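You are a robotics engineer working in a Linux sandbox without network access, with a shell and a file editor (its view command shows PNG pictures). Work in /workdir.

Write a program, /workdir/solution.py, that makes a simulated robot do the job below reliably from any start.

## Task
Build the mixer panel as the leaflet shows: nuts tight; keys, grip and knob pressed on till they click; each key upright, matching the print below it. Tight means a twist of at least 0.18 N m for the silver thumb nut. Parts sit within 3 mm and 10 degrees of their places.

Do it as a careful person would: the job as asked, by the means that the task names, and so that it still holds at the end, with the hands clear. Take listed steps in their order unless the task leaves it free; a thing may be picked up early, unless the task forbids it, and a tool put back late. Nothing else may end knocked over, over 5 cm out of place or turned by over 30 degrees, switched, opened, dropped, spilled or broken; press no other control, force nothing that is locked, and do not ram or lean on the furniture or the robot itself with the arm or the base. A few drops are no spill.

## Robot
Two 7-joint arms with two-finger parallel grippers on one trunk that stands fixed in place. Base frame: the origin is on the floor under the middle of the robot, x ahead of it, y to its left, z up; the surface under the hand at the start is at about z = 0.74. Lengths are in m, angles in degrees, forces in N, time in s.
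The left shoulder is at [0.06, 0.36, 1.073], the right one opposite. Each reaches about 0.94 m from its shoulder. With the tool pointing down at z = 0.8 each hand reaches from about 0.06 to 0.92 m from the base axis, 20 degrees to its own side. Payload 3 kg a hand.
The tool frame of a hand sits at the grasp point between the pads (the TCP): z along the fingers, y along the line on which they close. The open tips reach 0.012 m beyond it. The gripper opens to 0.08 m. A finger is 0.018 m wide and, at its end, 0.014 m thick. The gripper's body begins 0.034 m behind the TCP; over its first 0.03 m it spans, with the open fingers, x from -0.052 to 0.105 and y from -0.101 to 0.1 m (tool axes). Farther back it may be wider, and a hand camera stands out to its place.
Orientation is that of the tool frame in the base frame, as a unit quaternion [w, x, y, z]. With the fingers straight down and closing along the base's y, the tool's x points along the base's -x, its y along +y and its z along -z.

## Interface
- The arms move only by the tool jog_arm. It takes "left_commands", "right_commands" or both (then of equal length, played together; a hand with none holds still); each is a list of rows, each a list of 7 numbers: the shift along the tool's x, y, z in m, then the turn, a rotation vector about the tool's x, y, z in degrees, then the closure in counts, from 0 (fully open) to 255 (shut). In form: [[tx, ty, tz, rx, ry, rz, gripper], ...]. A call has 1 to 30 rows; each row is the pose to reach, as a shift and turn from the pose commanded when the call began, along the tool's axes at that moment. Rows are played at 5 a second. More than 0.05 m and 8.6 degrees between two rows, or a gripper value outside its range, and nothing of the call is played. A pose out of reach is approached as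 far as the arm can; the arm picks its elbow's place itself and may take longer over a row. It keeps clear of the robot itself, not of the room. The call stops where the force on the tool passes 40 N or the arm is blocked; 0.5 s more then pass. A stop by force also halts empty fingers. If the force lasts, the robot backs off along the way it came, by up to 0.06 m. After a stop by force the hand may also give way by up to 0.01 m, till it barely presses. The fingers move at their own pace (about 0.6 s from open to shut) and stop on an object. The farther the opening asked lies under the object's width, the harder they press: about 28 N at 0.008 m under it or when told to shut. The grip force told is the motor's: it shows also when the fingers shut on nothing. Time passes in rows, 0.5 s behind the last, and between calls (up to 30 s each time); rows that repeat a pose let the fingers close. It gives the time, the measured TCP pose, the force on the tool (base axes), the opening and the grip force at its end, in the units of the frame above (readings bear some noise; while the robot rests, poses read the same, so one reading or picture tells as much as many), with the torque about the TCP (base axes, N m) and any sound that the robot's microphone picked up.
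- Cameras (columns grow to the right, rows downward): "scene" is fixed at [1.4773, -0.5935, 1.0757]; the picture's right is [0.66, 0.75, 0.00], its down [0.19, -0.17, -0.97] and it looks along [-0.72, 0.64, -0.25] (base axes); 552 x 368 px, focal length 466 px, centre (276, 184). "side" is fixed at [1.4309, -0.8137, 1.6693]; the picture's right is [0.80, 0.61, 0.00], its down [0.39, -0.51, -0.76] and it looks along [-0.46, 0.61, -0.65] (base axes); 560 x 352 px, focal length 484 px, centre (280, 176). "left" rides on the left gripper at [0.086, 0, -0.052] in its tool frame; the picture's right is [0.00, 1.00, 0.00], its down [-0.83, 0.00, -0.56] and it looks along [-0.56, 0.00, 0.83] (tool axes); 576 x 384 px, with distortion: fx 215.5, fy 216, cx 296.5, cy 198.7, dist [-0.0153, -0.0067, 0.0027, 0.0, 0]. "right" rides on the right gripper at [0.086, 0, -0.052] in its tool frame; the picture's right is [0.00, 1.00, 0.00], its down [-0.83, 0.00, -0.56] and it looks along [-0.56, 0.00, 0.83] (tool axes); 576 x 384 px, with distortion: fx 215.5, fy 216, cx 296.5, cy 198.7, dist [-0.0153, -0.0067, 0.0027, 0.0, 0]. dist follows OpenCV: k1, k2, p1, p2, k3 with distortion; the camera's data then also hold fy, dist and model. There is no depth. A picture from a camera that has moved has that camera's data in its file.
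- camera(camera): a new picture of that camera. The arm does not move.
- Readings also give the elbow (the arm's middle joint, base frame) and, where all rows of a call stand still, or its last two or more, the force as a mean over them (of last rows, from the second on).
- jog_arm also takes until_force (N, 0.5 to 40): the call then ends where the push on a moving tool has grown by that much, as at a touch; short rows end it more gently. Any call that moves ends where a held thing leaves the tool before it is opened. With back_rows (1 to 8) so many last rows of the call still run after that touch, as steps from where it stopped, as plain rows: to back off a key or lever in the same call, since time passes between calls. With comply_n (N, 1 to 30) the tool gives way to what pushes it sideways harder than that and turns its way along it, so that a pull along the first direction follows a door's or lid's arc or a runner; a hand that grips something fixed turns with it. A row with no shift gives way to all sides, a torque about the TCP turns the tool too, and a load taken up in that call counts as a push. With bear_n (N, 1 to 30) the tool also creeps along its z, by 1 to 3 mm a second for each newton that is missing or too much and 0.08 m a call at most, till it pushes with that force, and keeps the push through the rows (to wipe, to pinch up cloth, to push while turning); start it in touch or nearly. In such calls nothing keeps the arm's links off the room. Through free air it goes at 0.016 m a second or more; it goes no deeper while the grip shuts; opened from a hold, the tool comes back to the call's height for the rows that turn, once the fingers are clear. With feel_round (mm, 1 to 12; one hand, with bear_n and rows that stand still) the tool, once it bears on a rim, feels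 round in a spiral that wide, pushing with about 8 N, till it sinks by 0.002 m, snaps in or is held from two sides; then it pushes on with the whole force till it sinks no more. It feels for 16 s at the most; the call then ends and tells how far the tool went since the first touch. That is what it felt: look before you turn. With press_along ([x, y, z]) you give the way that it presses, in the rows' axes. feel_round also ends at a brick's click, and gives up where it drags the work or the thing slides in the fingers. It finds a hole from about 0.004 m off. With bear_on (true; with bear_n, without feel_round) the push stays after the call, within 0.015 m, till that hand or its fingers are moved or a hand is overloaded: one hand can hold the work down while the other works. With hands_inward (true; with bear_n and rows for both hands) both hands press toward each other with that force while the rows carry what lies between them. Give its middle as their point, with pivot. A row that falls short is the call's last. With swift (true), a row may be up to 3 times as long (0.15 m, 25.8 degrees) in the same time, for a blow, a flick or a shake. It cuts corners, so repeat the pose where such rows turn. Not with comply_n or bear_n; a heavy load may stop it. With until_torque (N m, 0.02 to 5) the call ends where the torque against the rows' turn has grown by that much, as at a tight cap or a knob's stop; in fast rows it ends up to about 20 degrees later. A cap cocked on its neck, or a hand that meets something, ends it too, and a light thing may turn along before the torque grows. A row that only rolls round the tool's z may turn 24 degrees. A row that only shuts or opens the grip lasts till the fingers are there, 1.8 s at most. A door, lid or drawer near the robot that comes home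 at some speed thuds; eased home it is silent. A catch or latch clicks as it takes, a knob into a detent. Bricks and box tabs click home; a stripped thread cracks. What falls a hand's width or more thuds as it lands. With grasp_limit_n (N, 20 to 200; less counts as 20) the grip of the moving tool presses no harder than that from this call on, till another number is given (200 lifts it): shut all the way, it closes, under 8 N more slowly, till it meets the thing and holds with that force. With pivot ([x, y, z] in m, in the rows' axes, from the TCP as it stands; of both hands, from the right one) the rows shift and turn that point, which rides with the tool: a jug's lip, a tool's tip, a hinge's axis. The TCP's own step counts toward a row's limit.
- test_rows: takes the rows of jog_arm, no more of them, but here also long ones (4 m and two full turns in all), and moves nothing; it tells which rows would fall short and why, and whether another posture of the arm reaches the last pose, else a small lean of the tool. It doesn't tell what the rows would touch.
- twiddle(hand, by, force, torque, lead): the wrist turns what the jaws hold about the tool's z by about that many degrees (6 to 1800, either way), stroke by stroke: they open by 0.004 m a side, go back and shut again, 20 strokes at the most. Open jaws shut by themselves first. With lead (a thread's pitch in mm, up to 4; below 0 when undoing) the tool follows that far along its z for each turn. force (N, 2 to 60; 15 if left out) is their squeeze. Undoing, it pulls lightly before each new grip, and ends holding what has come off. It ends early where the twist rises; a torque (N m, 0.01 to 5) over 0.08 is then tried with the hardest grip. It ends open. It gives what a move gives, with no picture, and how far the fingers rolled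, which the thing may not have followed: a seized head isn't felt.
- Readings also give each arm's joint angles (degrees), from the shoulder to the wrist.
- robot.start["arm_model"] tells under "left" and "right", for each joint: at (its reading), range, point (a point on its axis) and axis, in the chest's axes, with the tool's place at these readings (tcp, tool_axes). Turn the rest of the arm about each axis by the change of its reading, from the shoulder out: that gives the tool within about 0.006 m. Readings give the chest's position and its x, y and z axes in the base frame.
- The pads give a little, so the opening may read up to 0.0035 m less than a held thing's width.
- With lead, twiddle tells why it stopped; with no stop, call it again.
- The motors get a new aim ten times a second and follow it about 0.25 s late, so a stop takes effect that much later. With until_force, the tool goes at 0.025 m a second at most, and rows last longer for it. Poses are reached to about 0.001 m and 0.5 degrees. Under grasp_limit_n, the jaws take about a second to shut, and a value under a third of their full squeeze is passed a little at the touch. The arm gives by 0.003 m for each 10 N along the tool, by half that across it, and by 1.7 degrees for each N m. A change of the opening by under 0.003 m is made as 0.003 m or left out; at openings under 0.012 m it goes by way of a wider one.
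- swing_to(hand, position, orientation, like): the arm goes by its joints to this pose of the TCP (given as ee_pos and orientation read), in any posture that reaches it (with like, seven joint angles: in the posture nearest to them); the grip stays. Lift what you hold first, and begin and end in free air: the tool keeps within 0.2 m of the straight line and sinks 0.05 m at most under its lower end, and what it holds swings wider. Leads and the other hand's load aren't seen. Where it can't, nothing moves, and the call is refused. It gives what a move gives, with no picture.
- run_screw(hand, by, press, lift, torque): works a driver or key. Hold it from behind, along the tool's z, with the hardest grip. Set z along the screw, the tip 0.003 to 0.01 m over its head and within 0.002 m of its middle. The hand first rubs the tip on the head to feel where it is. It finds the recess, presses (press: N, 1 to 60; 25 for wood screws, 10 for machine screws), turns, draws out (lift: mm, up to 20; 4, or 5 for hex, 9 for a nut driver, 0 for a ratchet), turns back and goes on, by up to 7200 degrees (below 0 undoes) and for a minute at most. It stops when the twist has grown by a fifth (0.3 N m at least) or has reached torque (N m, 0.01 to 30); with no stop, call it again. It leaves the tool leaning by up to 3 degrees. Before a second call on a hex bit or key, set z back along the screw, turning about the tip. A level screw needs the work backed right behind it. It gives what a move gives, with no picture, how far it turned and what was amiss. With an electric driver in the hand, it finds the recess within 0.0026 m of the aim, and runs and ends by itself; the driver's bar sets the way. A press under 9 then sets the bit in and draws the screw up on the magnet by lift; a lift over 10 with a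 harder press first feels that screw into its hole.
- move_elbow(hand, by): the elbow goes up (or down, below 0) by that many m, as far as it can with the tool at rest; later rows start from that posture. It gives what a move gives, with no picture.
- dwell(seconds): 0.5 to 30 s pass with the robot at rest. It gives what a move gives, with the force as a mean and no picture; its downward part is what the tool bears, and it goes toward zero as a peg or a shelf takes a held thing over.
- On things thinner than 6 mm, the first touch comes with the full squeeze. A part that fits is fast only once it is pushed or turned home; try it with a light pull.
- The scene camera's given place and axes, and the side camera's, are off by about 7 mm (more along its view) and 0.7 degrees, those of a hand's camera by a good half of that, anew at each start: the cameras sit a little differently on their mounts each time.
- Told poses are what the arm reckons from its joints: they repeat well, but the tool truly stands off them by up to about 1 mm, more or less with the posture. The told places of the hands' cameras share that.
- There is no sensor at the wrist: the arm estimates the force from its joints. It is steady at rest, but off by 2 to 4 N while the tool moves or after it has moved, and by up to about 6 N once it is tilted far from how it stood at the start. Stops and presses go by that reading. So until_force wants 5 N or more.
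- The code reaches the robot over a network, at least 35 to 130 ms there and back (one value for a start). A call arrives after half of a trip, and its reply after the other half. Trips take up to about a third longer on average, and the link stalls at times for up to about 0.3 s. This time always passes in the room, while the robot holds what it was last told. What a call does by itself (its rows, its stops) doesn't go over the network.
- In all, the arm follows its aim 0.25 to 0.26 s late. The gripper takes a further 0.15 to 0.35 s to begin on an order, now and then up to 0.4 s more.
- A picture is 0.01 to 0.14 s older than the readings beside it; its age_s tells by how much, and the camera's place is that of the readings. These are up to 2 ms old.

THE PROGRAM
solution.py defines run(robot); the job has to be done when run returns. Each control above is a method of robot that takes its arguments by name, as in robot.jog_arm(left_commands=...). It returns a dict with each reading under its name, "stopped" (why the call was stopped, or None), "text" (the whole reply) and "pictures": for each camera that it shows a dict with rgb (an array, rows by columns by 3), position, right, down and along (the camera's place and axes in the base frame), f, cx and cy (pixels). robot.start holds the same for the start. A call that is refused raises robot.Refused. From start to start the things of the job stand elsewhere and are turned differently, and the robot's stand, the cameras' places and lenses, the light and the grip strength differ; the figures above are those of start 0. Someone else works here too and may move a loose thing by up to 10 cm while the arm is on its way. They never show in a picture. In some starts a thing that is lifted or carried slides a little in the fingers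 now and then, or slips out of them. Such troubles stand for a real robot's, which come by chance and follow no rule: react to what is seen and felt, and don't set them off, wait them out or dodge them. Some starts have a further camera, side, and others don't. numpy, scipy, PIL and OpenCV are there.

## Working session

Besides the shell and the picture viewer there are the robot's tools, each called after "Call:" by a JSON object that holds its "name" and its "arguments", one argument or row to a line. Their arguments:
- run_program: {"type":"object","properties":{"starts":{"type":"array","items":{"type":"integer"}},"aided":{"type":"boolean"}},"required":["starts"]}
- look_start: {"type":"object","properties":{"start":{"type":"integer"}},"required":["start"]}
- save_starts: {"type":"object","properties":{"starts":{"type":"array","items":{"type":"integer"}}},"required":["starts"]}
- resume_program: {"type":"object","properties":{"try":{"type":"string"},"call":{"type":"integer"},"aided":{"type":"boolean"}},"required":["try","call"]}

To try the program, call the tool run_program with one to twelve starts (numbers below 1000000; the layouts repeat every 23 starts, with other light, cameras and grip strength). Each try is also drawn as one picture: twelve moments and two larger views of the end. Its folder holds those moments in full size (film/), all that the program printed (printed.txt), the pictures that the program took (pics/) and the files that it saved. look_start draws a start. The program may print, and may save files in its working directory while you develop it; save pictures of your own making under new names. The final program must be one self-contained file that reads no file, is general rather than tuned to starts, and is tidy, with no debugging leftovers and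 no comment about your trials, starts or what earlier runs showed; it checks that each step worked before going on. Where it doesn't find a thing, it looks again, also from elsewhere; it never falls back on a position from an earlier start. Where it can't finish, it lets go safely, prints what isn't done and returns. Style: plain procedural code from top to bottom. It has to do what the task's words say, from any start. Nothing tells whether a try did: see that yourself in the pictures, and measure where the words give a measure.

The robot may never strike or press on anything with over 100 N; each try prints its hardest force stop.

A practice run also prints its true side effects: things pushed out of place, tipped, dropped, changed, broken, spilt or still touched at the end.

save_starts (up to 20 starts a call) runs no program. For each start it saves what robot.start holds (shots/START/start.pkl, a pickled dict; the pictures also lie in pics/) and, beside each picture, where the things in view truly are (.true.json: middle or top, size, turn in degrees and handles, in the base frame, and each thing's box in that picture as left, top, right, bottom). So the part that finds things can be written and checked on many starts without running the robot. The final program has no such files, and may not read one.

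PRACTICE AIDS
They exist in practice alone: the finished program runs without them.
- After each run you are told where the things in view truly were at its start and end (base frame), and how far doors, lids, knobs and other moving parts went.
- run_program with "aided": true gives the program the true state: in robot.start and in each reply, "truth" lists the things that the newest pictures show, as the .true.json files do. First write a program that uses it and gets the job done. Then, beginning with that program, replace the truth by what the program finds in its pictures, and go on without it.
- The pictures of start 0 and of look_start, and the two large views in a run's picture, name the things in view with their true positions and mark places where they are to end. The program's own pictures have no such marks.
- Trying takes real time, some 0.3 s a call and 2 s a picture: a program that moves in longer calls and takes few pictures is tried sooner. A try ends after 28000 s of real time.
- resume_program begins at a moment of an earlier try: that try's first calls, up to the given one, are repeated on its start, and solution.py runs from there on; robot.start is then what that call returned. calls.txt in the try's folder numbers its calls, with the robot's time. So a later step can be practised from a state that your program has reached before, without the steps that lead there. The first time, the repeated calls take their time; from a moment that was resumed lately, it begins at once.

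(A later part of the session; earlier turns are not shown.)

```bash
cd /workdir; cat src/c_large.py src/d_small.py
```

```text
# ---------------------------------------------------------------- the large parts: shapes

STUDS = [(x, y) for x in (-0.128, 0.128) for y in (-0.058, 0.058)]
KEY_PLACES = {**{f"red {n + 1}": (-0.09 + 0.032 * n, 0.004) for n in range(4)},
              **{f"green {n + 1}": (-0.09 + 0.032 * n, -0.036) for n in range(4)},
              "yellow": (0.09, -0.036), "white": (0.09, 0.004)}
KNOB_PLACE, FADER_PLACE, DISPLAY_PLACE = (0.072, 0.05), (0.048, -0.014), (-0.022, 0.05)
PLACES = {**KEY_PLACES, "knob": KNOB_PLACE, "grip": FADER_PLACE}
HALF_SIZE = {"chassis": (0.145, 0.075), "board": (0.138, 0.068), "plate": (0.145, 0.075)}
CHIPS = [(-0.07, 0.042, 0.0094, 0.0094), (-0.03, 0.046, 0.0104, 0.0044), (0.01, 0.04, 0.0064, 0.0064)]
HANDLES = {"board": (0.048, -0.006), "plate": (-0.008, 0.05)}    # on the fader's body and on the display
WALL_TOP, LINER_TOP, STUD_TOP = 0.024, 0.0085, 0.041

# Boxes that make up each part: x, y, half length, half width, top.
BLOCKS = {
    "chassis": [(0, 0, 0.1, 0.045, LINER_TOP)] + [(0, s * 0.073, 0.145, 0.002, WALL_TOP) for s in (-1, 1)]
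    + [(s * 0.143, 0, 0.002, 0.075, WALL_TOP) for s in (-1, 1)] + [(*at, 0.004, 0.004, STUD_TOP) for at in STUDS],
    "board": [(0, 0, 0.138, 0.068, 0.003), (*FADER_PLACE, 0.012, 0.028, 0.026), (*FADER_PLACE, 0.006, 0.006, 0.046),
              (*KNOB_PLACE, 0.007, 0.007, 0.025)] + [(*at, 0.007, 0.007, 0.019) for at in KEY_PLACES.values()],
    "plate": [(0, 0, 0.145, 0.075, 0.003), (*DISPLAY_PLACE, 0.029, 0.012, 0.025)]}


def outline(x, y, half_x, half_y, z, step=0.005):
    """Points along a rectangle, each with the edge's direction; the inside lies to the left of it."""
    ends = np.array([[x - half_x, y - half_y, z], [x + half_x, y - half_y, z],
                     [x + half_x, y + half_y, z], [x - half_x, y + half_y, z]])
    sides = []
    for start, end in zip(ends, np.roll(ends, -1, 0)):
        count = max(2, int(np.linalg.norm(end - start) / step))
        shares = np.arange(1, count + 1)[:, None] / (count + 1)
        sides.append(np.c_[start + shares * (end - start), np.tile(unit(end - start), (count, 1))])
    return np.vstack(sides)


def circle(x, y, radius, z, count=8):
    angles = np.arange(count) * 2 * np.pi / count
    cos, sin, zero = np.cos(angles), np.sin(angles), np.zeros(count)
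    return np.c_[x + radius * cos, y + radius * sin, zero + z, -sin, cos, zero]


def edges(lines, colour):
    """Edge points, with the mix of red, green and blue that is greater inside than outside."""
    lines = np.vstack(lines)
    return np.c_[lines, np.tile(colour, (len(lines), 1))]


EDGES = {
    "chassis": np.vstack([edges([outline(0, 0, 0.1, 0.045, LINER_TOP)], (1, 0, 0))]),
    "board": np.vstack([edges([outline(0, 0, 0.138, 0.068, 0.0016)], (0, 1, -1)),
                        edges([circle(*at, 0.0037, 0.0016) for at in STUDS], (0, -1, 1)),
                        edges([outline(*chip, 0.0029, 0.004) for chip in CHIPS], (0, -1, 0))]),
    "plate": np.vstack([edges([outline(0, 0, 0.145, 0.075, 0.002)], (1, 0, 0)),
                        edges([circle(*at, 0.0035, 0.002) for at in STUDS] + [circle(*KNOB_PLACE, 0.0112, 0.002, 16)]
                              + [outline(*at, 0.01, 0.01, 0.002) for at in KEY_PLACES.values()]
                              + [outline(*FADER_PLACE, 0.0133, 0.0293, 0.002)], (-1, 0, 0))])}


# ---------------------------------------------------------------- the map of the table

CELL = 0.005
MAP_X, MAP_Y = np.meshgrid(np.arange(0.05, 1.3, CELL), np.arange(-1.1, 1.1, CELL), indexing="ij")
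COLOURS = ("table", "green", "pale", "dark", "red", "tan")


def colour_masks(view):
    """Per pixel, which of COLOURS it has."""
    red, green, light = np.moveaxis(view["tint"], -1, 0)
    neutral = (red > 0.15) & (red < 0.62) & (np.abs(green - 0.45 * red) < 0.11)
    return np.stack([(np.abs(red) < 0.13) & (np.abs(green) < 0.1) & (light > -0.9), green - 0.5 * red > 0.18,
                     neutral & (light > 0.14), neutral & (light <= 0.14), red - 1.5 * green > 0.45,
                     (red > 0.62) & (green > 0.33 * red) & (green < 0.8 * red)], -1).astype(np.float32)


def colour_map(views, z=TABLE):
    """Per colour, its share at each cell of the level z; which cells were seen, and which were seen bare."""
    points = np.stack([MAP_X, MAP_Y, np.full_like(MAP_X, z)], -1)
    total, weights, bare = 0, 0, 0
    for view in views:
        pixels = project(view, points)
        offsets = points - view["camera"][:3, 3]
        weight = lookup(view["free"], pixels) * (offsets @ view["camera"][:3, 2] > 0.05) / (offsets ** 2).sum(-1) ** 2
        masks = colour_masks(view)
        layers = np.dstack([lookup(masks[..., :3], pixels), lookup(masks[..., 3:], pixels)])
        total, weights = total + layers * weight[..., None], weights + weight
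        bare = np.maximum(bare, layers[..., 0] * (weight > 0.1))
    shares = (total / (weights[..., None] + 1e-6)).astype(np.float32)
    return dict(zip(COLOURS, np.moveaxis(shares, -1, 0)), seen=weights > 0.1, bare=bare.astype(np.float32))


def within(x, y, block, margin=0.0):
    return (np.abs(x - block[0]) < block[2] + margin) & (np.abs(y - block[1]) < block[3] + margin)


def pattern(name, x, y):
    """What a part looks like from above: pairs of a colour and its weight at each local x, y."""
    body = within(x, y, (0, 0, *HALF_SIZE[name]))
    around = within(x, y, (0, 0, *HALF_SIZE[name]), 0.02) & ~body
    switches = np.any([within(x, y, (*at, 0.009, 0.009)) for at in KEY_PLACES.values()], 0) \
        | within(x, y, (*FADER_PLACE, 0.013, 0.029)) | within(x, y, (*KNOB_PLACE, 0.009, 0.009))
    if name == "chassis":
        liner = within(x, y, BLOCKS[name][0])
        return [("pale", 1.0 * liner - 1.0 * (body & ~liner)), ("dark", 1.0 * (body & ~liner) - 0.5 * liner - around),
                ("table", 0.5 * around)]
    if name == "board":
        return [("green", 1.0 * body - 2.0 * switches - around)]
    openings = switches | within(x, y, BLOCKS[name][1])
    return [("pale", 1.0 * body - 2.0 * openings - around), ("table", 0.5 * around)]


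def best_match(shares, pattern_at, radius, allowed, yaws=range(0, 360, 4), z=TABLE):
    """The pose on the map that suits a pattern best, and its score: 1 for a perfect match."""
    steps = np.arange(-round(radius / CELL), round(radius / CELL) + 1) * CELL
    x, y = np.meshgrid(steps, steps, indexing="ij")
    best = (None, -1.0)
    for yaw in yaws:
        cos, sin = heading(yaw)[:2]
        layers = pattern_at(cos * x + sin * y, cos * y - sin * x)
        score = sum(cv2.filter2D(shares[colour], -1, weight.astype(np.float32), borderType=cv2.BORDER_CONSTANT)
                    for colour, weight in layers) / sum(weight.clip(0).sum() for _, weight in layers)
        cell = np.unravel_index(np.argmax(np.where(allowed, score, -1)), score.shape)
        if score[cell] > best[1]:
            best = (flat_pose(MAP_X[cell], MAP_Y[cell], yaw, z), float(score[cell]))
    return best


# ---------------------------------------------------------------- the table and what else stands on it

# Per colour: half length, half width, height, and by how much the front leans back for each m of height.
FIXTURES = {"pale": (0.096, 0.21, 0.265, 0.555), "red": (0.111, 0.076, 0.086, 0.0), "tan": (0.1, 0.06, 0.084, 0.0)}


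def spot_table(shares):
    """The cells of the table's top."""
    labels, count = ndimage.label(ndimage.binary_opening(shares["bare"] > 0.6, iterations=2))
    if not count:
        raise Trouble("the table is not in sight")
    cells = np.argwhere(labels == 1 + np.argmax(np.bincount(labels.ravel())[1:]))
    top = np.zeros(MAP_X.shape, np.uint8)
    box = cv2.boxPoints(cv2.minAreaRect(cells[:, ::-1].astype(np.float32)))
    return cv2.fillConvexPoly(top, box.round().astype(np.int32), 1) > 0


def solid(half_x, half_y, top, lean, floor=0.0):
    """Points on the edges of a box whose front leans back."""
    return np.array([[-half_x + share * (2 * half_x - lean * z), y, z] for share in np.linspace(0, 1, 3)
                     for y in np.linspace(-half_y, half_y, 4) for z in np.linspace(floor, top, 3)])


def fit_fixture(views, colour, guesses):
    """The pose near one of the guesses at which a fixture covers its colour, and not the table's, in the pictures."""
    body, samples = solid(*FIXTURES[colour]), []
    for view in views:
        points = np.vstack([apply(guess, body) for guess in guesses])
        if ((points - view["camera"][:3, 3]) @ view["camera"][:3, 2]).min() > 0.02:
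            masks = cv2.GaussianBlur(colour_masks(view)[..., [COLOURS.index(colour), 0]], (0, 0), 1)
            rows, columns = np.nonzero((silhouette(view, points, 22) & (view["free"] > 0) & (masks.sum(-1) > 0.6))[::3, ::3])
            pair = masks[3 * rows, 3 * columns]
            samples.append((view, 3.0 * np.c_[columns, rows], pair[:, 0] / pair.sum(1)))

    def misses(values, guess):
        return np.concatenate([drawn(view, [body], guess @ flat_pose(*values, 0), pixels) - seen
                               for view, pixels, seen in samples] + [values / [0.03, 0.03, 10]])
    fits = [(least_squares(misses, np.zeros(3), x_scale=[0.01, 0.01, 3], max_nfev=30, args=(guess,)), guess) for guess in guesses]
    fit, guess = min(fits, key=lambda entry: entry[0].cost)
    return guess @ flat_pose(*fit.x, 0)


def spot_fixtures(views, shares, table):
    """The leaflet's stand, the bin and the carton, each as its colour and its pose."""
    def footprint(x, y):
        body = within(x, y, (0, 0, *FIXTURES["pale"][:2]))
        return [("pale", 0.5 * body), ("bare", 2.0 * within(x, y, (0, 0, *FIXTURES["pale"][:2]), 0.015) - 4.0 * body)]
    pose, score = best_match(shares, footprint, 0.26, table, range(-90, 90, 2))
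    facing = apply(inverse(pose), [MAP_X[table].mean(), MAP_Y[table].mean(), TABLE])[0] > 0
    guesses = [("pale", [pose @ flat_pose(0, 0, 0 if facing else 180, 0)])] if score > 0.4 else []
    for colour in ("red", "tan"):
        covered = ndimage.binary_closing(shares[colour] > 0.3, iterations=6) & (shares["bare"] < 0.3) & table
        labels, count = ndimage.label(ndimage.binary_opening(covered, iterations=4))
        for cells in (labels == n + 1 for n in range(count)):
            if cells.sum() * CELL ** 2 > 0.006:
                (x, y), _, yaw = cv2.minAreaRect(np.c_[MAP_X[cells], MAP_Y[cells]].astype(np.float32))
                guesses.append((colour, [flat_pose(x, y, yaw), flat_pose(x, y, yaw + 90)]))
    return [(colour, fit_fixture(views, colour, poses)) for colour, poses in guesses]


# ---------------------------------------------------------------- the large parts: exact poses

def find_edges(view, pose, model, reach):
    """For each edge point of a model: the pixel of the edge nearby, the way across it, and whether it shows."""
    pixels = project(view, apply(pose, model[:, :3]))
    along = unit(project(view, apply(pose, model[:, :3] + 1e-4 * model[:, 3:6])) - pixels)
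    across = np.c_[along[:, 1], -along[:, 0]]
    steps = np.arange(-reach - 1.5, reach + 1.6, 0.5)
    profile = sum(lookup(view["smooth"], (pixels + side * along)[:, None] + steps[:, None] * across[:, None])
                  for side in (-0.8, 0, 0.8)) / 3
    profile = np.einsum("nsc,nc->ns", profile, model[:, 6:])
    rise, steps = profile[:, 2:] - profile[:, :-2], steps[1:-1]
    peaks = (rise[:, 1:-1] >= rise[:, :-2]) & (rise[:, 1:-1] >= rise[:, 2:])
    merit = rise[:, 1:-1] * peaks * np.exp(-0.5 * (steps[1:-1] / reach) ** 2)
    rows, best = np.arange(len(model)), np.argmax(merit, 1) + 1
    before, peak, after = (rise[rows, best + k] for k in (-1, 0, 1))
    offset = steps[best] + 0.25 * np.clip((before - after) / np.minimum(before - 2 * peak + after, -1e-6), -2, 2)
    in_sight = np.all([lookup(view["free"], pixels + k * across) > 0.99 for k in (-3, 0, 3)], 0)
    return pixels + offset[:, None] * across, across, in_sight & (merit.max(1) > 0) & (peak > 3), in_sight


def fit_edges(views, model, pose, reaches=(8, 5, 3, 2, 1.5), freedom=(0, 1, 5), slack=0.01):
    """The pose that lays a model on the edges in the pictures, the share of edges met, and the pose's certainty."""
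    freedom = list(freedom)
    prior = np.diag(np.array([1, 1, 1, 0.02, 0.02, 0.02])[freedom] / slack ** 2)
    for reach in reaches:
        found = [find_edges(view, pose, model, reach) for view in views]

        def misses(at):
            return np.concatenate([((project(view, apply(at, model[shown, :3])) - pixels[shown]) * across[shown]).sum(1)
                                   for view, (pixels, across, shown, _) in zip(views, found)])
        for _ in range(3):
            miss = misses(pose)
            slopes = np.stack([(misses(nudged(pose, 1e-5 * np.eye(6)[k])) - miss) / 1e-5 for k in freedom], 1)
            weights = 1 / (1 + (miss / (reach / 5)) ** 2)
            certainty = slopes.T @ (slopes * weights[:, None]) + prior
            step = np.zeros(6)
            step[freedom] = -np.linalg.solve(certainty, slopes.T @ (weights * miss))
            pose = nudged(pose, step)
    met, lengthwise = np.abs(misses(pose)) < 0.7, np.abs(model[:, 3]) > np.abs(model[:, 4])
    shares = [met[np.concatenate([group[entry[2]] for entry in found])].sum()
              / max(sum(entry[3][group].sum() for entry in found), 0.25 * group.sum())
              for group in (np.ones(len(model), bool), lengthwise, ~lengthwise)]
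    return pose, min(shares[0], 1.5 * min(shares[1:])), certainty


def difference(first, second):
    """The step that nudges the first pose into the second."""
    step = inverse(first) @ second
    return np.r_[step[:3, 3], cv2.Rodrigues(step[:3, :3])[0].ravel()]


def solve_mount(views, name, pose):
    """A camera's true place in its told one, from several pictures of a part that lies flat on the table."""
    sightings = []
    for view in views:
        seen, share, certainty = fit_edges([view], EDGES[name], pose, (10, 8, 5, 3, 2, 1.5), range(6))
        if share > 0.5:
            relative = inverse(view["camera"]) @ seen
            lever = np.stack([difference(relative, nudged(np.eye(4), 1e-6 * k) @ relative) / 1e-6 for k in np.eye(6)], 1)
            spread = 0.09 * np.linalg.inv(certainty) + lever @ np.diag([0.0003 ** 2] * 3 + [0.001 ** 2] * 3) @ lever.T
            sightings.append((view["told"], relative, np.linalg.cholesky(np.linalg.inv(spread)).T))
    if len(sightings) < 4:
        return None

    def misses(values):
        part = nudged(pose, values[6:])
        return np.concatenate([weight @ difference(nudged(told, values[:6]) @ relative, part)
                               for told, relative, weight in sightings]
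                              + [values[:3] / 0.006, values[3:6] / 0.015, values[8:11] / [0.0004, 0.002, 0.002]])
    return least_squares(misses, np.zeros(12), loss="soft_l1", x_scale=0.001).x[:6]


# ---------------------------------------------------------------- the small parts

COUNTS = {"nut": 4, "red": 4, "green": 4, "yellow": 1, "white": 1, "knob": 1, "grip": 1}
KEYS = ("red", "green", "yellow", "white")
KEY_HALF, KEY_TOP = 0.009, 0.016
NUT_RADIUS, NUT_TOP = 0.013, 0.017
KNOB_RADIUS, KNOB_TOP = 0.01, 0.02
BAR_HALF, BAR_RADIUS, BAR_HEIGHT = 0.022, 0.008, 0.02


def barrel(radius, low, high):
    return np.vstack([circle(0, 0, radius, z, 20)[:, :3] for z in (low, high)])


# The convex pieces of each kind, standing as on the panel.
PIECES = {**{kind: [corners((-KEY_HALF, -KEY_HALF, 0), (KEY_HALF, KEY_HALF, KEY_TOP))] for kind in KEYS},
          "nut": [barrel(NUT_RADIUS, 0.006, NUT_TOP), barrel(0.007, 0, 0.006)],
          "knob": [barrel(KNOB_RADIUS, 0, KNOB_TOP)],
          "grip": [barrel(BAR_RADIUS, -BAR_HALF, BAR_HALF)[:, [2, 0, 1]] + [0, 0, BAR_HEIGHT],
                   corners((-0.009, -0.0075, 0), (0.009, 0.0075, BAR_HEIGHT))]}
# A nut's flanks mirror the table, so only its top stands out.
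OUTLINES = {**PIECES, "nut": [circle(0, 0, NUT_RADIUS, NUT_TOP, 20)[:, :3]]}


def likeness(view, kind):
    """Per pixel, from 0 to 1, how much it looks like a part of this kind."""
    red, green, light = np.moveaxis(view["tint"], -1, 0)

    def ramp(values, low, high):
        return np.clip((values - low) / (high - low), 0, 1)
    neutral = ramp(red, 0.08, 0.26) * ramp(red, 0.85, 0.7) * ramp(np.abs(green - 0.45 * red), 0.16, 0.1)
    if kind == "red":
        return ramp(red - 1.5 * green, 0.25, 0.75)
    if kind == "green":
        return ramp(green - 0.5 * red, 0.1, 0.36) * ramp(red, 0.95, 0.75)
    if kind == "yellow":
        return ramp(red, 0.55, 1.05) * ramp(green - 0.45 * red, 0.0, 0.15)
    if kind == "knob":
        return ramp(-red, 0.1, 0.4)
    if kind == "grip":
        return np.maximum(neutral * ramp(light, 0.25, 0.1), ramp(light, -0.85, -1.15) * ramp(red, -0.3, -0.15))
    return neutral * ramp(light, -0.55, -0.25)


def drawn(view, pieces, pose, pixels, grow=0.0):
    """How far these pixels lie in the picture of a body, from 0 to 1."""
    depth = np.full(len(pixels), -np.inf)
    for piece in pieces:
        hull = cv2.convexHull(project(view, apply(pose, piece)).astype(np.float32), returnPoints=False)[:, 0]
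        ends = project(view, apply(pose, piece[hull]))
        inward = unit(np.roll(ends, -1, 0) - ends) @ [[0, 1], [-1, 0]]
        depth = np.maximum(depth, (pixels @ inward.T - (ends * inward).sum(1)).min(1))
    return np.clip(0.5 + (depth + grow) / 2.5, 0, 1)


def filled(alike, near, convex):
    """The likeness of the largest patch nearby alone, with its legend or hole filled in."""
    labels, count = ndimage.label(cv2.morphologyEx((near & (alike > 0.5)).astype(np.uint8), cv2.MORPH_CLOSE, np.ones((3, 3))))
    if not count:
        return alike
    patch = (labels == 1 + np.argmax(np.bincount(labels.ravel())[1:])).astype(np.uint8)
    if convex:
        cv2.fillConvexPoly(patch, cv2.convexHull(cv2.findNonZero(patch)), 1)
    return np.maximum(alike * cv2.dilate(patch, np.ones((5, 5))), cv2.erode(patch, np.ones((3, 3))))


def fit_outline(view, kind, pose, steps, alike=None):
    """Move a part by a mix of these steps till it covers its picture. Gives the pose and the overlap, 0 to 1."""
    alike = likeness(view, kind) if alike is None else alike
    middle = pose_of(apply(pose, np.vstack(OUTLINES[kind]).mean(0)))

    def moved(shares):
        return nudged(middle, shares @ steps) @ inverse(middle) @ pose
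    shares = np.zeros(len(steps))
    for margin in (8, 4):
        near = np.any([silhouette(view, apply(moved(shares), piece), margin) for piece in OUTLINES[kind]], 0)
        rows, columns = np.nonzero(near & (view["free"] > 0))
        if len(rows) < 30:
            return pose, 0.0
        pixels, seen = np.c_[columns, rows].astype(float), filled(alike, near, len(OUTLINES[kind]) == 1)[rows, columns]
        fit = least_squares(lambda v: np.r_[drawn(view, OUTLINES[kind], moved(v[1:]), pixels, v[0]) - seen, 2 * v[0], 0.3 * v[1:]],
                            np.r_[0, shares], x_scale=0.3, max_nfev=25, xtol=1e-3, ftol=1e-4)
        shares = fit.x[1:]
    model = drawn(view, OUTLINES[kind], moved(shares), pixels, fit.x[0])
    return moved(shares), float(np.minimum(model, seen).sum() / (np.maximum(model, seen).sum() + 1e-6))


ON_TABLE = np.array([[0.005, 0, 0, 0, 0, 0], [0, 0.005, 0, 0, 0, 0], [0, 0, 0, 0, 0, 0.5]])


def resting(kind, x, y, yaw, roll=0.0):
    """A part on the table with its middle over x, y; roll lays it over about its own x."""
    points = np.vstack(PIECES[kind]) @ turn("x", roll).T
    middle = (points.min(0) + points.max(0)) / 2
    return flat_pose(x, y, yaw) @ pose_of([-middle[0], -middle[1], -points[:, 2].min()], turn("x", roll))


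def middle_of(kind, pose):
    points = np.vstack(PIECES[kind])
    return apply(pose, (points.min(0) + points.max(0)) / 2)


def fit_on_table(view, kind, place):
    """The pose of a part that lies about there, and its overlap."""
    alike = likeness(view, kind)
    if kind == "grip":
        guesses = [resting(kind, *place[:2], yaw, roll) for roll in (90, 0) for yaw in range(0, 180 + 2 * roll, 45)]
    else:
        guesses = [resting(kind, *place[:2], yaw) for yaw in ((0, 30, 60) if kind in KEYS else (0,))]
    return max((fit_outline(view, kind, guess, ON_TABLE, alike) for guess in guesses), key=lambda fit: fit[1])


# The strokes of the legends, in mm on the key's top; a word counts as one faint stroke.
UNDERLINE = [(-4, -6.4), (4, -6.4)]
DIGITS = {"1": [(-2.7, 4.3), (0.3, 6), (0.3, -3.6), (-2.8, -3.6), (3.2, -3.6)],
          "2": [(-2.8, 3.8), (-2, 5.5), (0, 6), (2, 5.5), (2.6, 3.6), (1.5, 1.5), (-1.8, -1.3), (-2.9, -3.6), (3.2, -3.6)],
          "3": [(-2.8, 4), (-1.8, 5.7), (0, 6), (2, 5.4), (2.4, 3.6), (1.4, 1.9), (-0.8, 1.3), (1.6, 0.8), (2.7, -1.2),
                (2, -3.2), (0, -3.8), (-2, -3.3), (-3, -1.8)],
          "4": [(1.6, -4), (1.6, 6), (1, 6), (-3.6, -1.4), (3.7, -1.4)]}
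WORD = [(-5, 1.3), (5, 1.3)]


def sketch(*strokes):
    """A blurred picture, 15 mm square, of strokes given with their widths and strengths."""
    canvas = np.zeros((150, 150), np.float32)
    for points, width, strength in strokes:
        cv2.polylines(canvas, [(np.array(points) * [10, -10] + 75).astype(np.int32)], False, strength, int(width * 10))
    return cv2.GaussianBlur(cv2.resize(canvas, (30, 30), interpolation=cv2.INTER_AREA), (0, 0), 1.0)


LEGENDS = {**{kind: {f"{kind} {digit}": sketch((UNDERLINE, 1.3, 1), (stroke, 1.7, 1)) for digit, stroke in DIGITS.items()}
              for kind in ("red", "green")},
           **{kind: {kind: sketch((UNDERLINE, 1.3, 1), (WORD, 4.2, 0.4))} for kind in ("yellow", "white")},
           "nut": {"nut": sketch(([(0, 0), (0, 0)], 6, 1))}}


def read_top(view, kind, pose):
    """What the top of a key or nut shows: its name, its pose with the legend upright, and how well that matches."""
    steps = np.arange(-16.5, 17) * 0.0005
    x, y = np.meshgrid(steps, -steps)
    points = np.stack([x, y, np.full_like(x, NUT_TOP if kind == "nut" else KEY_TOP)], -1)
    readings = []
    for quarter in range(4):
        turned = pose @ flat_pose(0, 0, 90 * quarter, 0)
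        top = lookup(view["smooth"], project(view, apply(turned, points)))
        ink = top[..., 2] if kind in ("red", "green") else -top[..., 0]
        readings += [(name, turned, float(cv2.matchTemplate(np.ascontiguousarray(ink), legend, cv2.TM_CCOEFF_NORMED).max()))
                     for name, legend in LEGENDS[kind].items()]
    return max(readings, key=lambda entry: entry[2])
```

```bash
cd /workdir; cat src/h_survey.py src/j_carry.py
```

```text
# ---------------------------------------------------------------- finding things

def part_named(name):
    return next((part for part in world["parts"] if part["name"] == name), None)


def small_parts():
    return [part for part in world["parts"] if part["kind"] in COUNTS]


def place_of(part):
    return middle_of(part["kind"], part["pose"]) if part["kind"] in COUNTS else part["pose"][:3, 3]


def covered_boxes():
    """The boxes in whose pictures no loose small part is to be looked for."""
    rows = fixture_rows()
    for part in world["parts"]:
        if part["kind"] in BLOCKS:
            top = WALL_TOP if part["kind"] == "chassis" else 0.003
            rows += part_rows(part) + [box_row(part["pose"], (0, 0, *HALF_SIZE[part["kind"]], top), 0)]
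        elif part["fitted"]:
            rows += part_rows(part)
    return boxes_of(rows)


def panel():
    return part_named("chassis")["pose"]


def seat(x, y, z):
    return panel() @ pose_of([x, y, z])


def nut_on(stud):
    return next((part for part in small_parts() if part["fitted"] and part["kind"] == "nut"
                 and np.linalg.norm(apply(inverse(panel()), place_of(part))[:2] - stud) < 0.01), None)


def top_layer():
    return next(part for part in map(part_named, ("plate", "board", "chassis")) if part["fitted"] or part["kind"] == "chassis")


def move_panel(pose):
    """Enter the chassis' pose; what is fitted moves with it."""
    change = flat_pose(*pose[:2, 3], yaw_of(pose)) @ inverse(panel())
    for part in world["parts"]:
        if part["fitted"] or part["kind"] == "chassis":
            part["pose"] = change @ part["pose"]


def overview():
    """Views of the whole table from high above."""
    views, near = [], min(HANDS, key=lambda hand: gap(robot_state[hand]["aim"], resting_pose(hand))[0] < 0.02)
    for hand in sorted(HANDS, key=lambda hand: hand != near):
        for x, y, pitch in ((0.74, 0.22, 3), (0.52, 0.33, 25)):
            travel(hand, tool_pose([x, y * SIDE[hand], 1.12], 0, pitch), WIDE_OPEN, make_room="inland" in world)
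            views.append(look(hand))
    return views


def map_room(views):
    shares = colour_map(views)
    table = spot_table(shares)
    world.update(inland=ndimage.distance_transform_edt(table) * CELL, fixtures=spot_fixtures(views, shares, table), margins={})


def list_large(views):
    """Enter the panel and the large parts that are not yet on it. Gives the names of those not found."""
    missing = []
    for name in BLOCKS:
        part = part_named(name)
        of_panel = part is not None and (part["fitted"] or name == "chassis")
        if of_panel and any(other["fitted"] for other in world["parts"]) and part is not top_layer():
            continue
        level = part["pose"][2, 3] if of_panel else TABLE
        pose, score = best_match(colour_map(views, level), lambda x, y: pattern(name, x, y), 0.19, world["inland"] > 0.02, z=level)
        if of_panel and gap(pose, part["pose"])[1] > 90:
            pose = pose @ flat_pose(0, 0, 180, 0)
        if score < 0.42:
            missing.append(name)
        elif part is None:
            world["parts"].append({"name": name, "kind": name, "pose": pose, "exact": False, "fitted": False})
        elif gap(pose, part["pose"])[0] > 0.012 or gap(pose, part["pose"])[1] > 6:
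            move_panel(pose) if of_panel else part.update(pose=pose)
            part["exact"] = False
    return missing


def loose_parts():
    return [part for part in small_parts() if not part["fitted"]]


def strike_off(parts):
    world["parts"] = [part for part in world["parts"] if not any(part is other for other in parts)]


def list_small(views, anew=True):
    """Enter the loose small parts in these views; what is known of one that has not moved is kept."""
    unseen = loose_parts()
    for kind, place in spot_small(views, covered_boxes()):
        same = [part for part in loose_parts() if np.linalg.norm(place_of(part)[:2] - place[:2]) < 0.012
                and part["kind"] in (kind, "white" if kind == "nut" else kind)]
        unseen = [part for part in unseen if not any(part is other for other in same)]
        if not same:
            world["parts"].append({"name": None, "kind": kind, "pose": resting(kind, *place[:2], 0), "exact": False,
                                   "fitted": False})
    strike_off(unseen if anew else [])


def closer_looks(place):
    """Views from lower down that cover the table piece by piece, beginning near a place."""
    spots = np.stack([MAP_X, MAP_Y, np.full_like(MAP_X, TABLE)], -1)[10::36, 4::48].reshape(-1, 3)
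    for spot in sorted(spots[cell_values(world["inland"], spots) > 0], key=lambda spot: np.linalg.norm(spot - place)):
        choices = [(slant / 15 + strain + effort(hand, tool) / 2, hand, tool)
                   for hand in HANDS for tool, slant, strain in vantage_points(hand, spot, (0.28,))]
        if choices and distances(spot[None], boxes_of(fixture_rows())).min(initial=1) > -0.04:
            yield look_from(*min(choices, key=lambda choice: choice[0])[1:])


def search():
    """Look over the table and list all parts anew."""
    views = overview()
    map_room(views)
    missing = list_large(views)
    for view in closer_looks(np.array([0.8, 0.0, TABLE])) if missing else ():
        views.append(view)
        missing = list_large(views)
        if not missing:
            break
    if missing:
        raise Trouble(f"not found: {', '.join(missing)}")
    list_small(views)


def spot_near(views, part):
    """A rough pose of a large part that lies at most a hand's width from where it was."""
    near = np.hypot(MAP_X - part["pose"][0, 3], MAP_Y - part["pose"][1, 3]) < 0.13
    yaws = np.arange(-48, 49, 3) + yaw_of(part["pose"])
    yaws = yaws if part["fitted"] or part["kind"] == "chassis" else np.r_[yaws, yaws + 180]
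    level = part["pose"][2, 3]
    return best_match(colour_map(views, level), lambda x, y: pattern(part["kind"], x, y), 0.19, near, yaws, level)[0]


def calibrate(hand):
    """Find how this hand's camera truly sits, from views all round the nearest flat part."""
    for part in sorted(map(part_named, ("plate", "board")), key=lambda p: np.linalg.norm(place_of(p) - shoulder_of(hand))):
        points = apply(part["pose"], EDGES[part["kind"]][::5, :3])
        choices = [(tool, strain + 6 * (1 - in_picture(hand, tool, points)))
                   for tool, _, strain in vantage_points(hand, place_of(part), (0.17, 0.24))
                   if in_picture(hand, tool, points) > 0.55]
        chosen = []
        while choices and len(chosen) < 6:
            chosen.append(max(choices, key=lambda c: min([100] + [gap(c[0], tool)[1] + 150 * gap(c[0], tool)[0]
                                                                 for tool in chosen]) - 8 * c[1])[0])
        views = []
        for tool in sorted(chosen, key=lambda tool: posture(hand, tool)["roll"]):
            views.append(look_from(hand, tool))
            if len(views) == 1:
                part["pose"] = spot_near(views, part)
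        robot_state[hand]["correction"] = solve_mount(views, part["kind"], part["pose"])
        if robot_state[hand]["correction"] is not None:
            views = [view_of(hand, view["picture"]) for view in views]
            part["pose"] = fit_edges(views, EDGES[part["kind"]], part["pose"])[0]
            return
        if views and gap(spot_near(views[-1:], part), part["pose"])[0] > 0.015:
            raise Moved(f"the {part['name']} is not where it was")
    raise Trouble(f"the {hand} hand's camera could not be calibrated")


def survey():
    """Map the room, calibrate both cameras and list the parts."""
    if not world["parts"]:
        for hand in HANDS:
            slide(hand, raised(tcp(hand), max(0.0, 1.12 - tcp(hand)[2, 3])), jaws=WIDE_OPEN)
        search()
    for hand in HANDS[::-1]:
        if robot_state[hand]["correction"] is None:
            calibrate(hand)
    search()


# ---------------------------------------------------------------- planning to carry a part

PITCHES = (0, -11, 11, -20, 22, 34, 45)
JAW_PLAY = {"source": 0.011, "target": 0.006}    # how much wider than a part the jaws open to take it and to let it go


def is_upright(pose):
    return pose[2, 2] > 0.9


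def holds(kind, pose):
    """The ways to hold a part: the tool's pose in the part's frame, the width between the pads, and a cost."""
    def hold(point, yaw, pitch, depth=0.006):
        return tool_pose(point, yaw, pitch) @ pose_of([0, 0, -depth])
    if kind == "grip" and not is_upright(pose):
        return [(hold([0, 0, BAR_HEIGHT], yaw, pitch, 0.009), 2 * BAR_HALF, abs(pitch - 90) / 30)
                for yaw in (90, -90) for pitch in (67, 79, 90, 101, 112, 124, 135, -67, -79, -90)]
    if kind == "board":
        sides = [((*HANDLES[kind], 0.013), yaw, 0.024, 0) for yaw in (90, -90)]
    elif kind == "plate":
        sides = [((*HANDLES[kind], 0.013), yaw, 0.024, 0) for yaw in (0, 180)]
    elif kind == "grip":
        sides = [((0, 0, BAR_HEIGHT - 0.002), yaw, 2 * BAR_HALF if yaw % 180 else 2 * BAR_RADIUS, 0.5 * (yaw % 180 == 0))
                 for yaw in (0, 90, 180, 270)]
    elif kind in KEYS:
        sides = [((0, 0, 0.012), yaw, 2 * KEY_HALF * np.abs(heading(yaw)).sum(), 3 * (yaw % 90 > 0)) for yaw in range(0, 360, 15)]
    else:
        sides = [((0, 0, 0.013), 0, 2 * (NUT_RADIUS if kind == "nut" else KNOB_RADIUS), 0)]
    return [(hold(point, yaw, pitch), width, cost + abs(pitch) / 15) for point, yaw, width, cost in sides for pitch in PITCHES]


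def ways_to_hold(kind, pose, fitting=False):
    """Each hold with each hand. For fitting, the fingers point about down and lie flat on a key."""
    own = boxes_of([box_row(np.eye(4), block, 0.001) for block in BLOCKS.get(kind, [])])
    return [{"hand": hand, "hold": hold, "width": width, "cost": cost} for hold, width, cost in holds(kind, pose)
            if not (fitting and (tilt_of(hold) > 23 or cost >= 3))
            and least_distance(apply(hold, np.vstack([fingers_at(width + JAW_PLAY["source"]), PALM])), own) > 0
            for hand in HANDS]


def twins(kind, pose, step=15):
    """The poses of a part that can't be told from this one."""
    return [pose @ flat_pose(0, 0, yaw, 0) for yaw in range(0, 360, {"nut": step, "knob": step, "grip": 180}.get(kind, 360))]


def easiest(hand, poses, hold, opening, boxes):
    """Of these poses of a part, the one at which the hand holds it best, and the cost; None if it can't."""
    arms = [(posture(hand, pose @ hold), pose) for pose in poses]
    costs = [(arm["strain"] + abs(arm["roll"]) / 200, pose) for arm, pose in arms if arm]
    for cost, pose in sorted(costs, key=lambda entry: entry[0]):
        room = clearance(hand, pose @ hold, opening, boxes)
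        if room > 0.0005 and all(clearance(hand, raised(pose @ hold, up), opening, boxes) > 0.0005 for up in (0.02, 0.05)):
            return pose, cost + 0.002 / min(room, 0.006)
    return None


def workable(part, ways, end, poses, keep=None):
    """The ways that work with one of these poses as their end, "source" or "target"; the easiest first."""
    boxes, found = obstacles(part), []
    for way in sorted(ways, key=lambda way: way["cost"]):
        if keep and len(found) >= keep and way["cost"] > found[keep - 1]["cost"]:
            break
        best = easiest(way["hand"], poses, way["hold"], way["width"] + JAW_PLAY[end], boxes)
        if best:
            found = sorted(found + [{**way, end: best[0], "cost": way["cost"] + best[1]}], key=lambda way: way["cost"])
    return found


def best_way(part, ways, end, poses):
    return next(iter(workable(part, ways, end, poses, 1)), None)


def plan_carry(part, pose, targets, fitting=False):
    """The best way to take a part from a pose to one of the targets; None if no hand can do both."""
    taking = workable(part, ways_to_hold(part["kind"], pose, fitting), "source", twins(part["kind"], pose))
    return best_way(part, taking, "target", targets)


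# ---------------------------------------------------------------- taking and putting down

def shape_points(kind):
    """Points all over a part's underside and flanks."""
    if kind in COUNTS:
        return np.vstack([piece[::max(1, len(piece) // 16)] for piece in PIECES[kind]])
    half = np.array(HALF_SIZE[kind])
    return lattice((*-half, 0), (*half, 0.002), 0.016)


def take(part, plan):
    """Look at the part once more, grip it as planned and lift it a little."""
    hand, hold, width, kind = plan["hand"], plan["hold"], plan["width"], part["kind"]
    inspect(part, [hand], plan["source"] @ hold)
    source = min(twins(kind, part["pose"], 2), key=lambda pose: gap(pose, plan["source"])[1])
    tool, others = source @ hold, obstacles(part)
    if gap(source, plan["source"])[0] > 0.02 or gap(source, plan["source"])[1] > 20 \
            or clearance(hand, tool, width + JAW_PLAY["source"], others) < -0.001:
        raise Trouble(f"the {part['name']} lies otherwise than planned")
    roomy = clearance(hand, tool, width + 0.02, others) > 0.002 and kind != "board"
    opening = width + (0.02 if roomy else JAW_PLAY["source"])
    travel(hand, raised(tool, 0.03), opening)
    if slide(hand, tool, 0.005, until_force=14)["stopped"]:
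        raise Moved(f"something is in the way at the {part['name']}")
    settle(hand, tool)
    narrowest = 2 * KEY_HALF if kind in KEYS else width
    if not narrowest - 0.005 < set_jaws(hand, narrowest - 0.012) < width + 0.003:
        set_jaws(hand, opening)
        raise Moved(f"the {part['name']} is not between the fingers")
    part.update(held=hand, pose=source, in_hand=inverse(tcp(hand)) @ source, width=width)
    robot_state[hand]["load"] = apply(part["in_hand"], shape_points(kind))
    slide(hand, raised(tool, 0.03), 0.01)
    check_held(part)


def is_held(part):
    hand = part["held"]
    return reading(hand, "opening") > robot_state[hand]["jaws"] + 0.004


def check_held(part):
    if not is_held(part):
        raise Moved(f"the {part['name']} has left the fingers")


def let_go(part, wider=0.0):
    """Open the jaws and draw the hand up and away."""
    hand = part["held"]
    part.update(held=None, pose=tcp(hand) @ part["in_hand"])
    robot_state[hand]["load"] = None
    set_jaws(hand, part["width"] + JAW_PLAY["target"] + wider)
    slide(hand, raised(robot_state[hand]["aim"], 0.035), 0.012)


def lower(hand, goal, beyond=0.002, force=8):
    """Go straight down to a pose, slowly at the end, till a touch. Gives how far above that pose the tool stands."""
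    start, slow = robot_state[hand]["aim"], raised(goal, 0.005)
    poses = (line(start, slow, 0.005) if start[2, 3] > slow[2, 3] else []) + line(slow, raised(goal, -beyond), 0.002)
    play(hand, poses + poses[-1:], until_force=force)
    return float(tcp(hand)[2, 3] - goal[2, 3])


def bear_down(hand, force, width=None):
    """Bear straight down for a while; with a width in mm, feel round for the hole first. Tells whether it clicked."""
    start = robot_state[hand]["aim"]
    feeling = {} if width is None else {"feel_round": width}
    return clicked(play(hand, [start] * 8, bear_n=force, press_along=[float(value) for value in -start[2, :3]], **feeling))


def clicked(reply):
    return any(sound in str(reply.get("heard")) for sound in ("snap", "click"))


def put_down(part, target):
    """Bring a held part to a pose on the table and let it go."""
    hand, tool = part["held"], target @ inverse(part["in_hand"])
    travel(hand, raised(tool, 0.025))
    lower(hand, tool, 0.0005)
    check_held(part)
    let_go(part, 0.004)
    if is_upright(target):
        part["pose"] = flat_pose(*part["pose"][:2, 3], yaw_of(part["pose"]))


def carry_to_table(part, plan):
    take(part, plan)
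    put_down(part, plan["target"])
```

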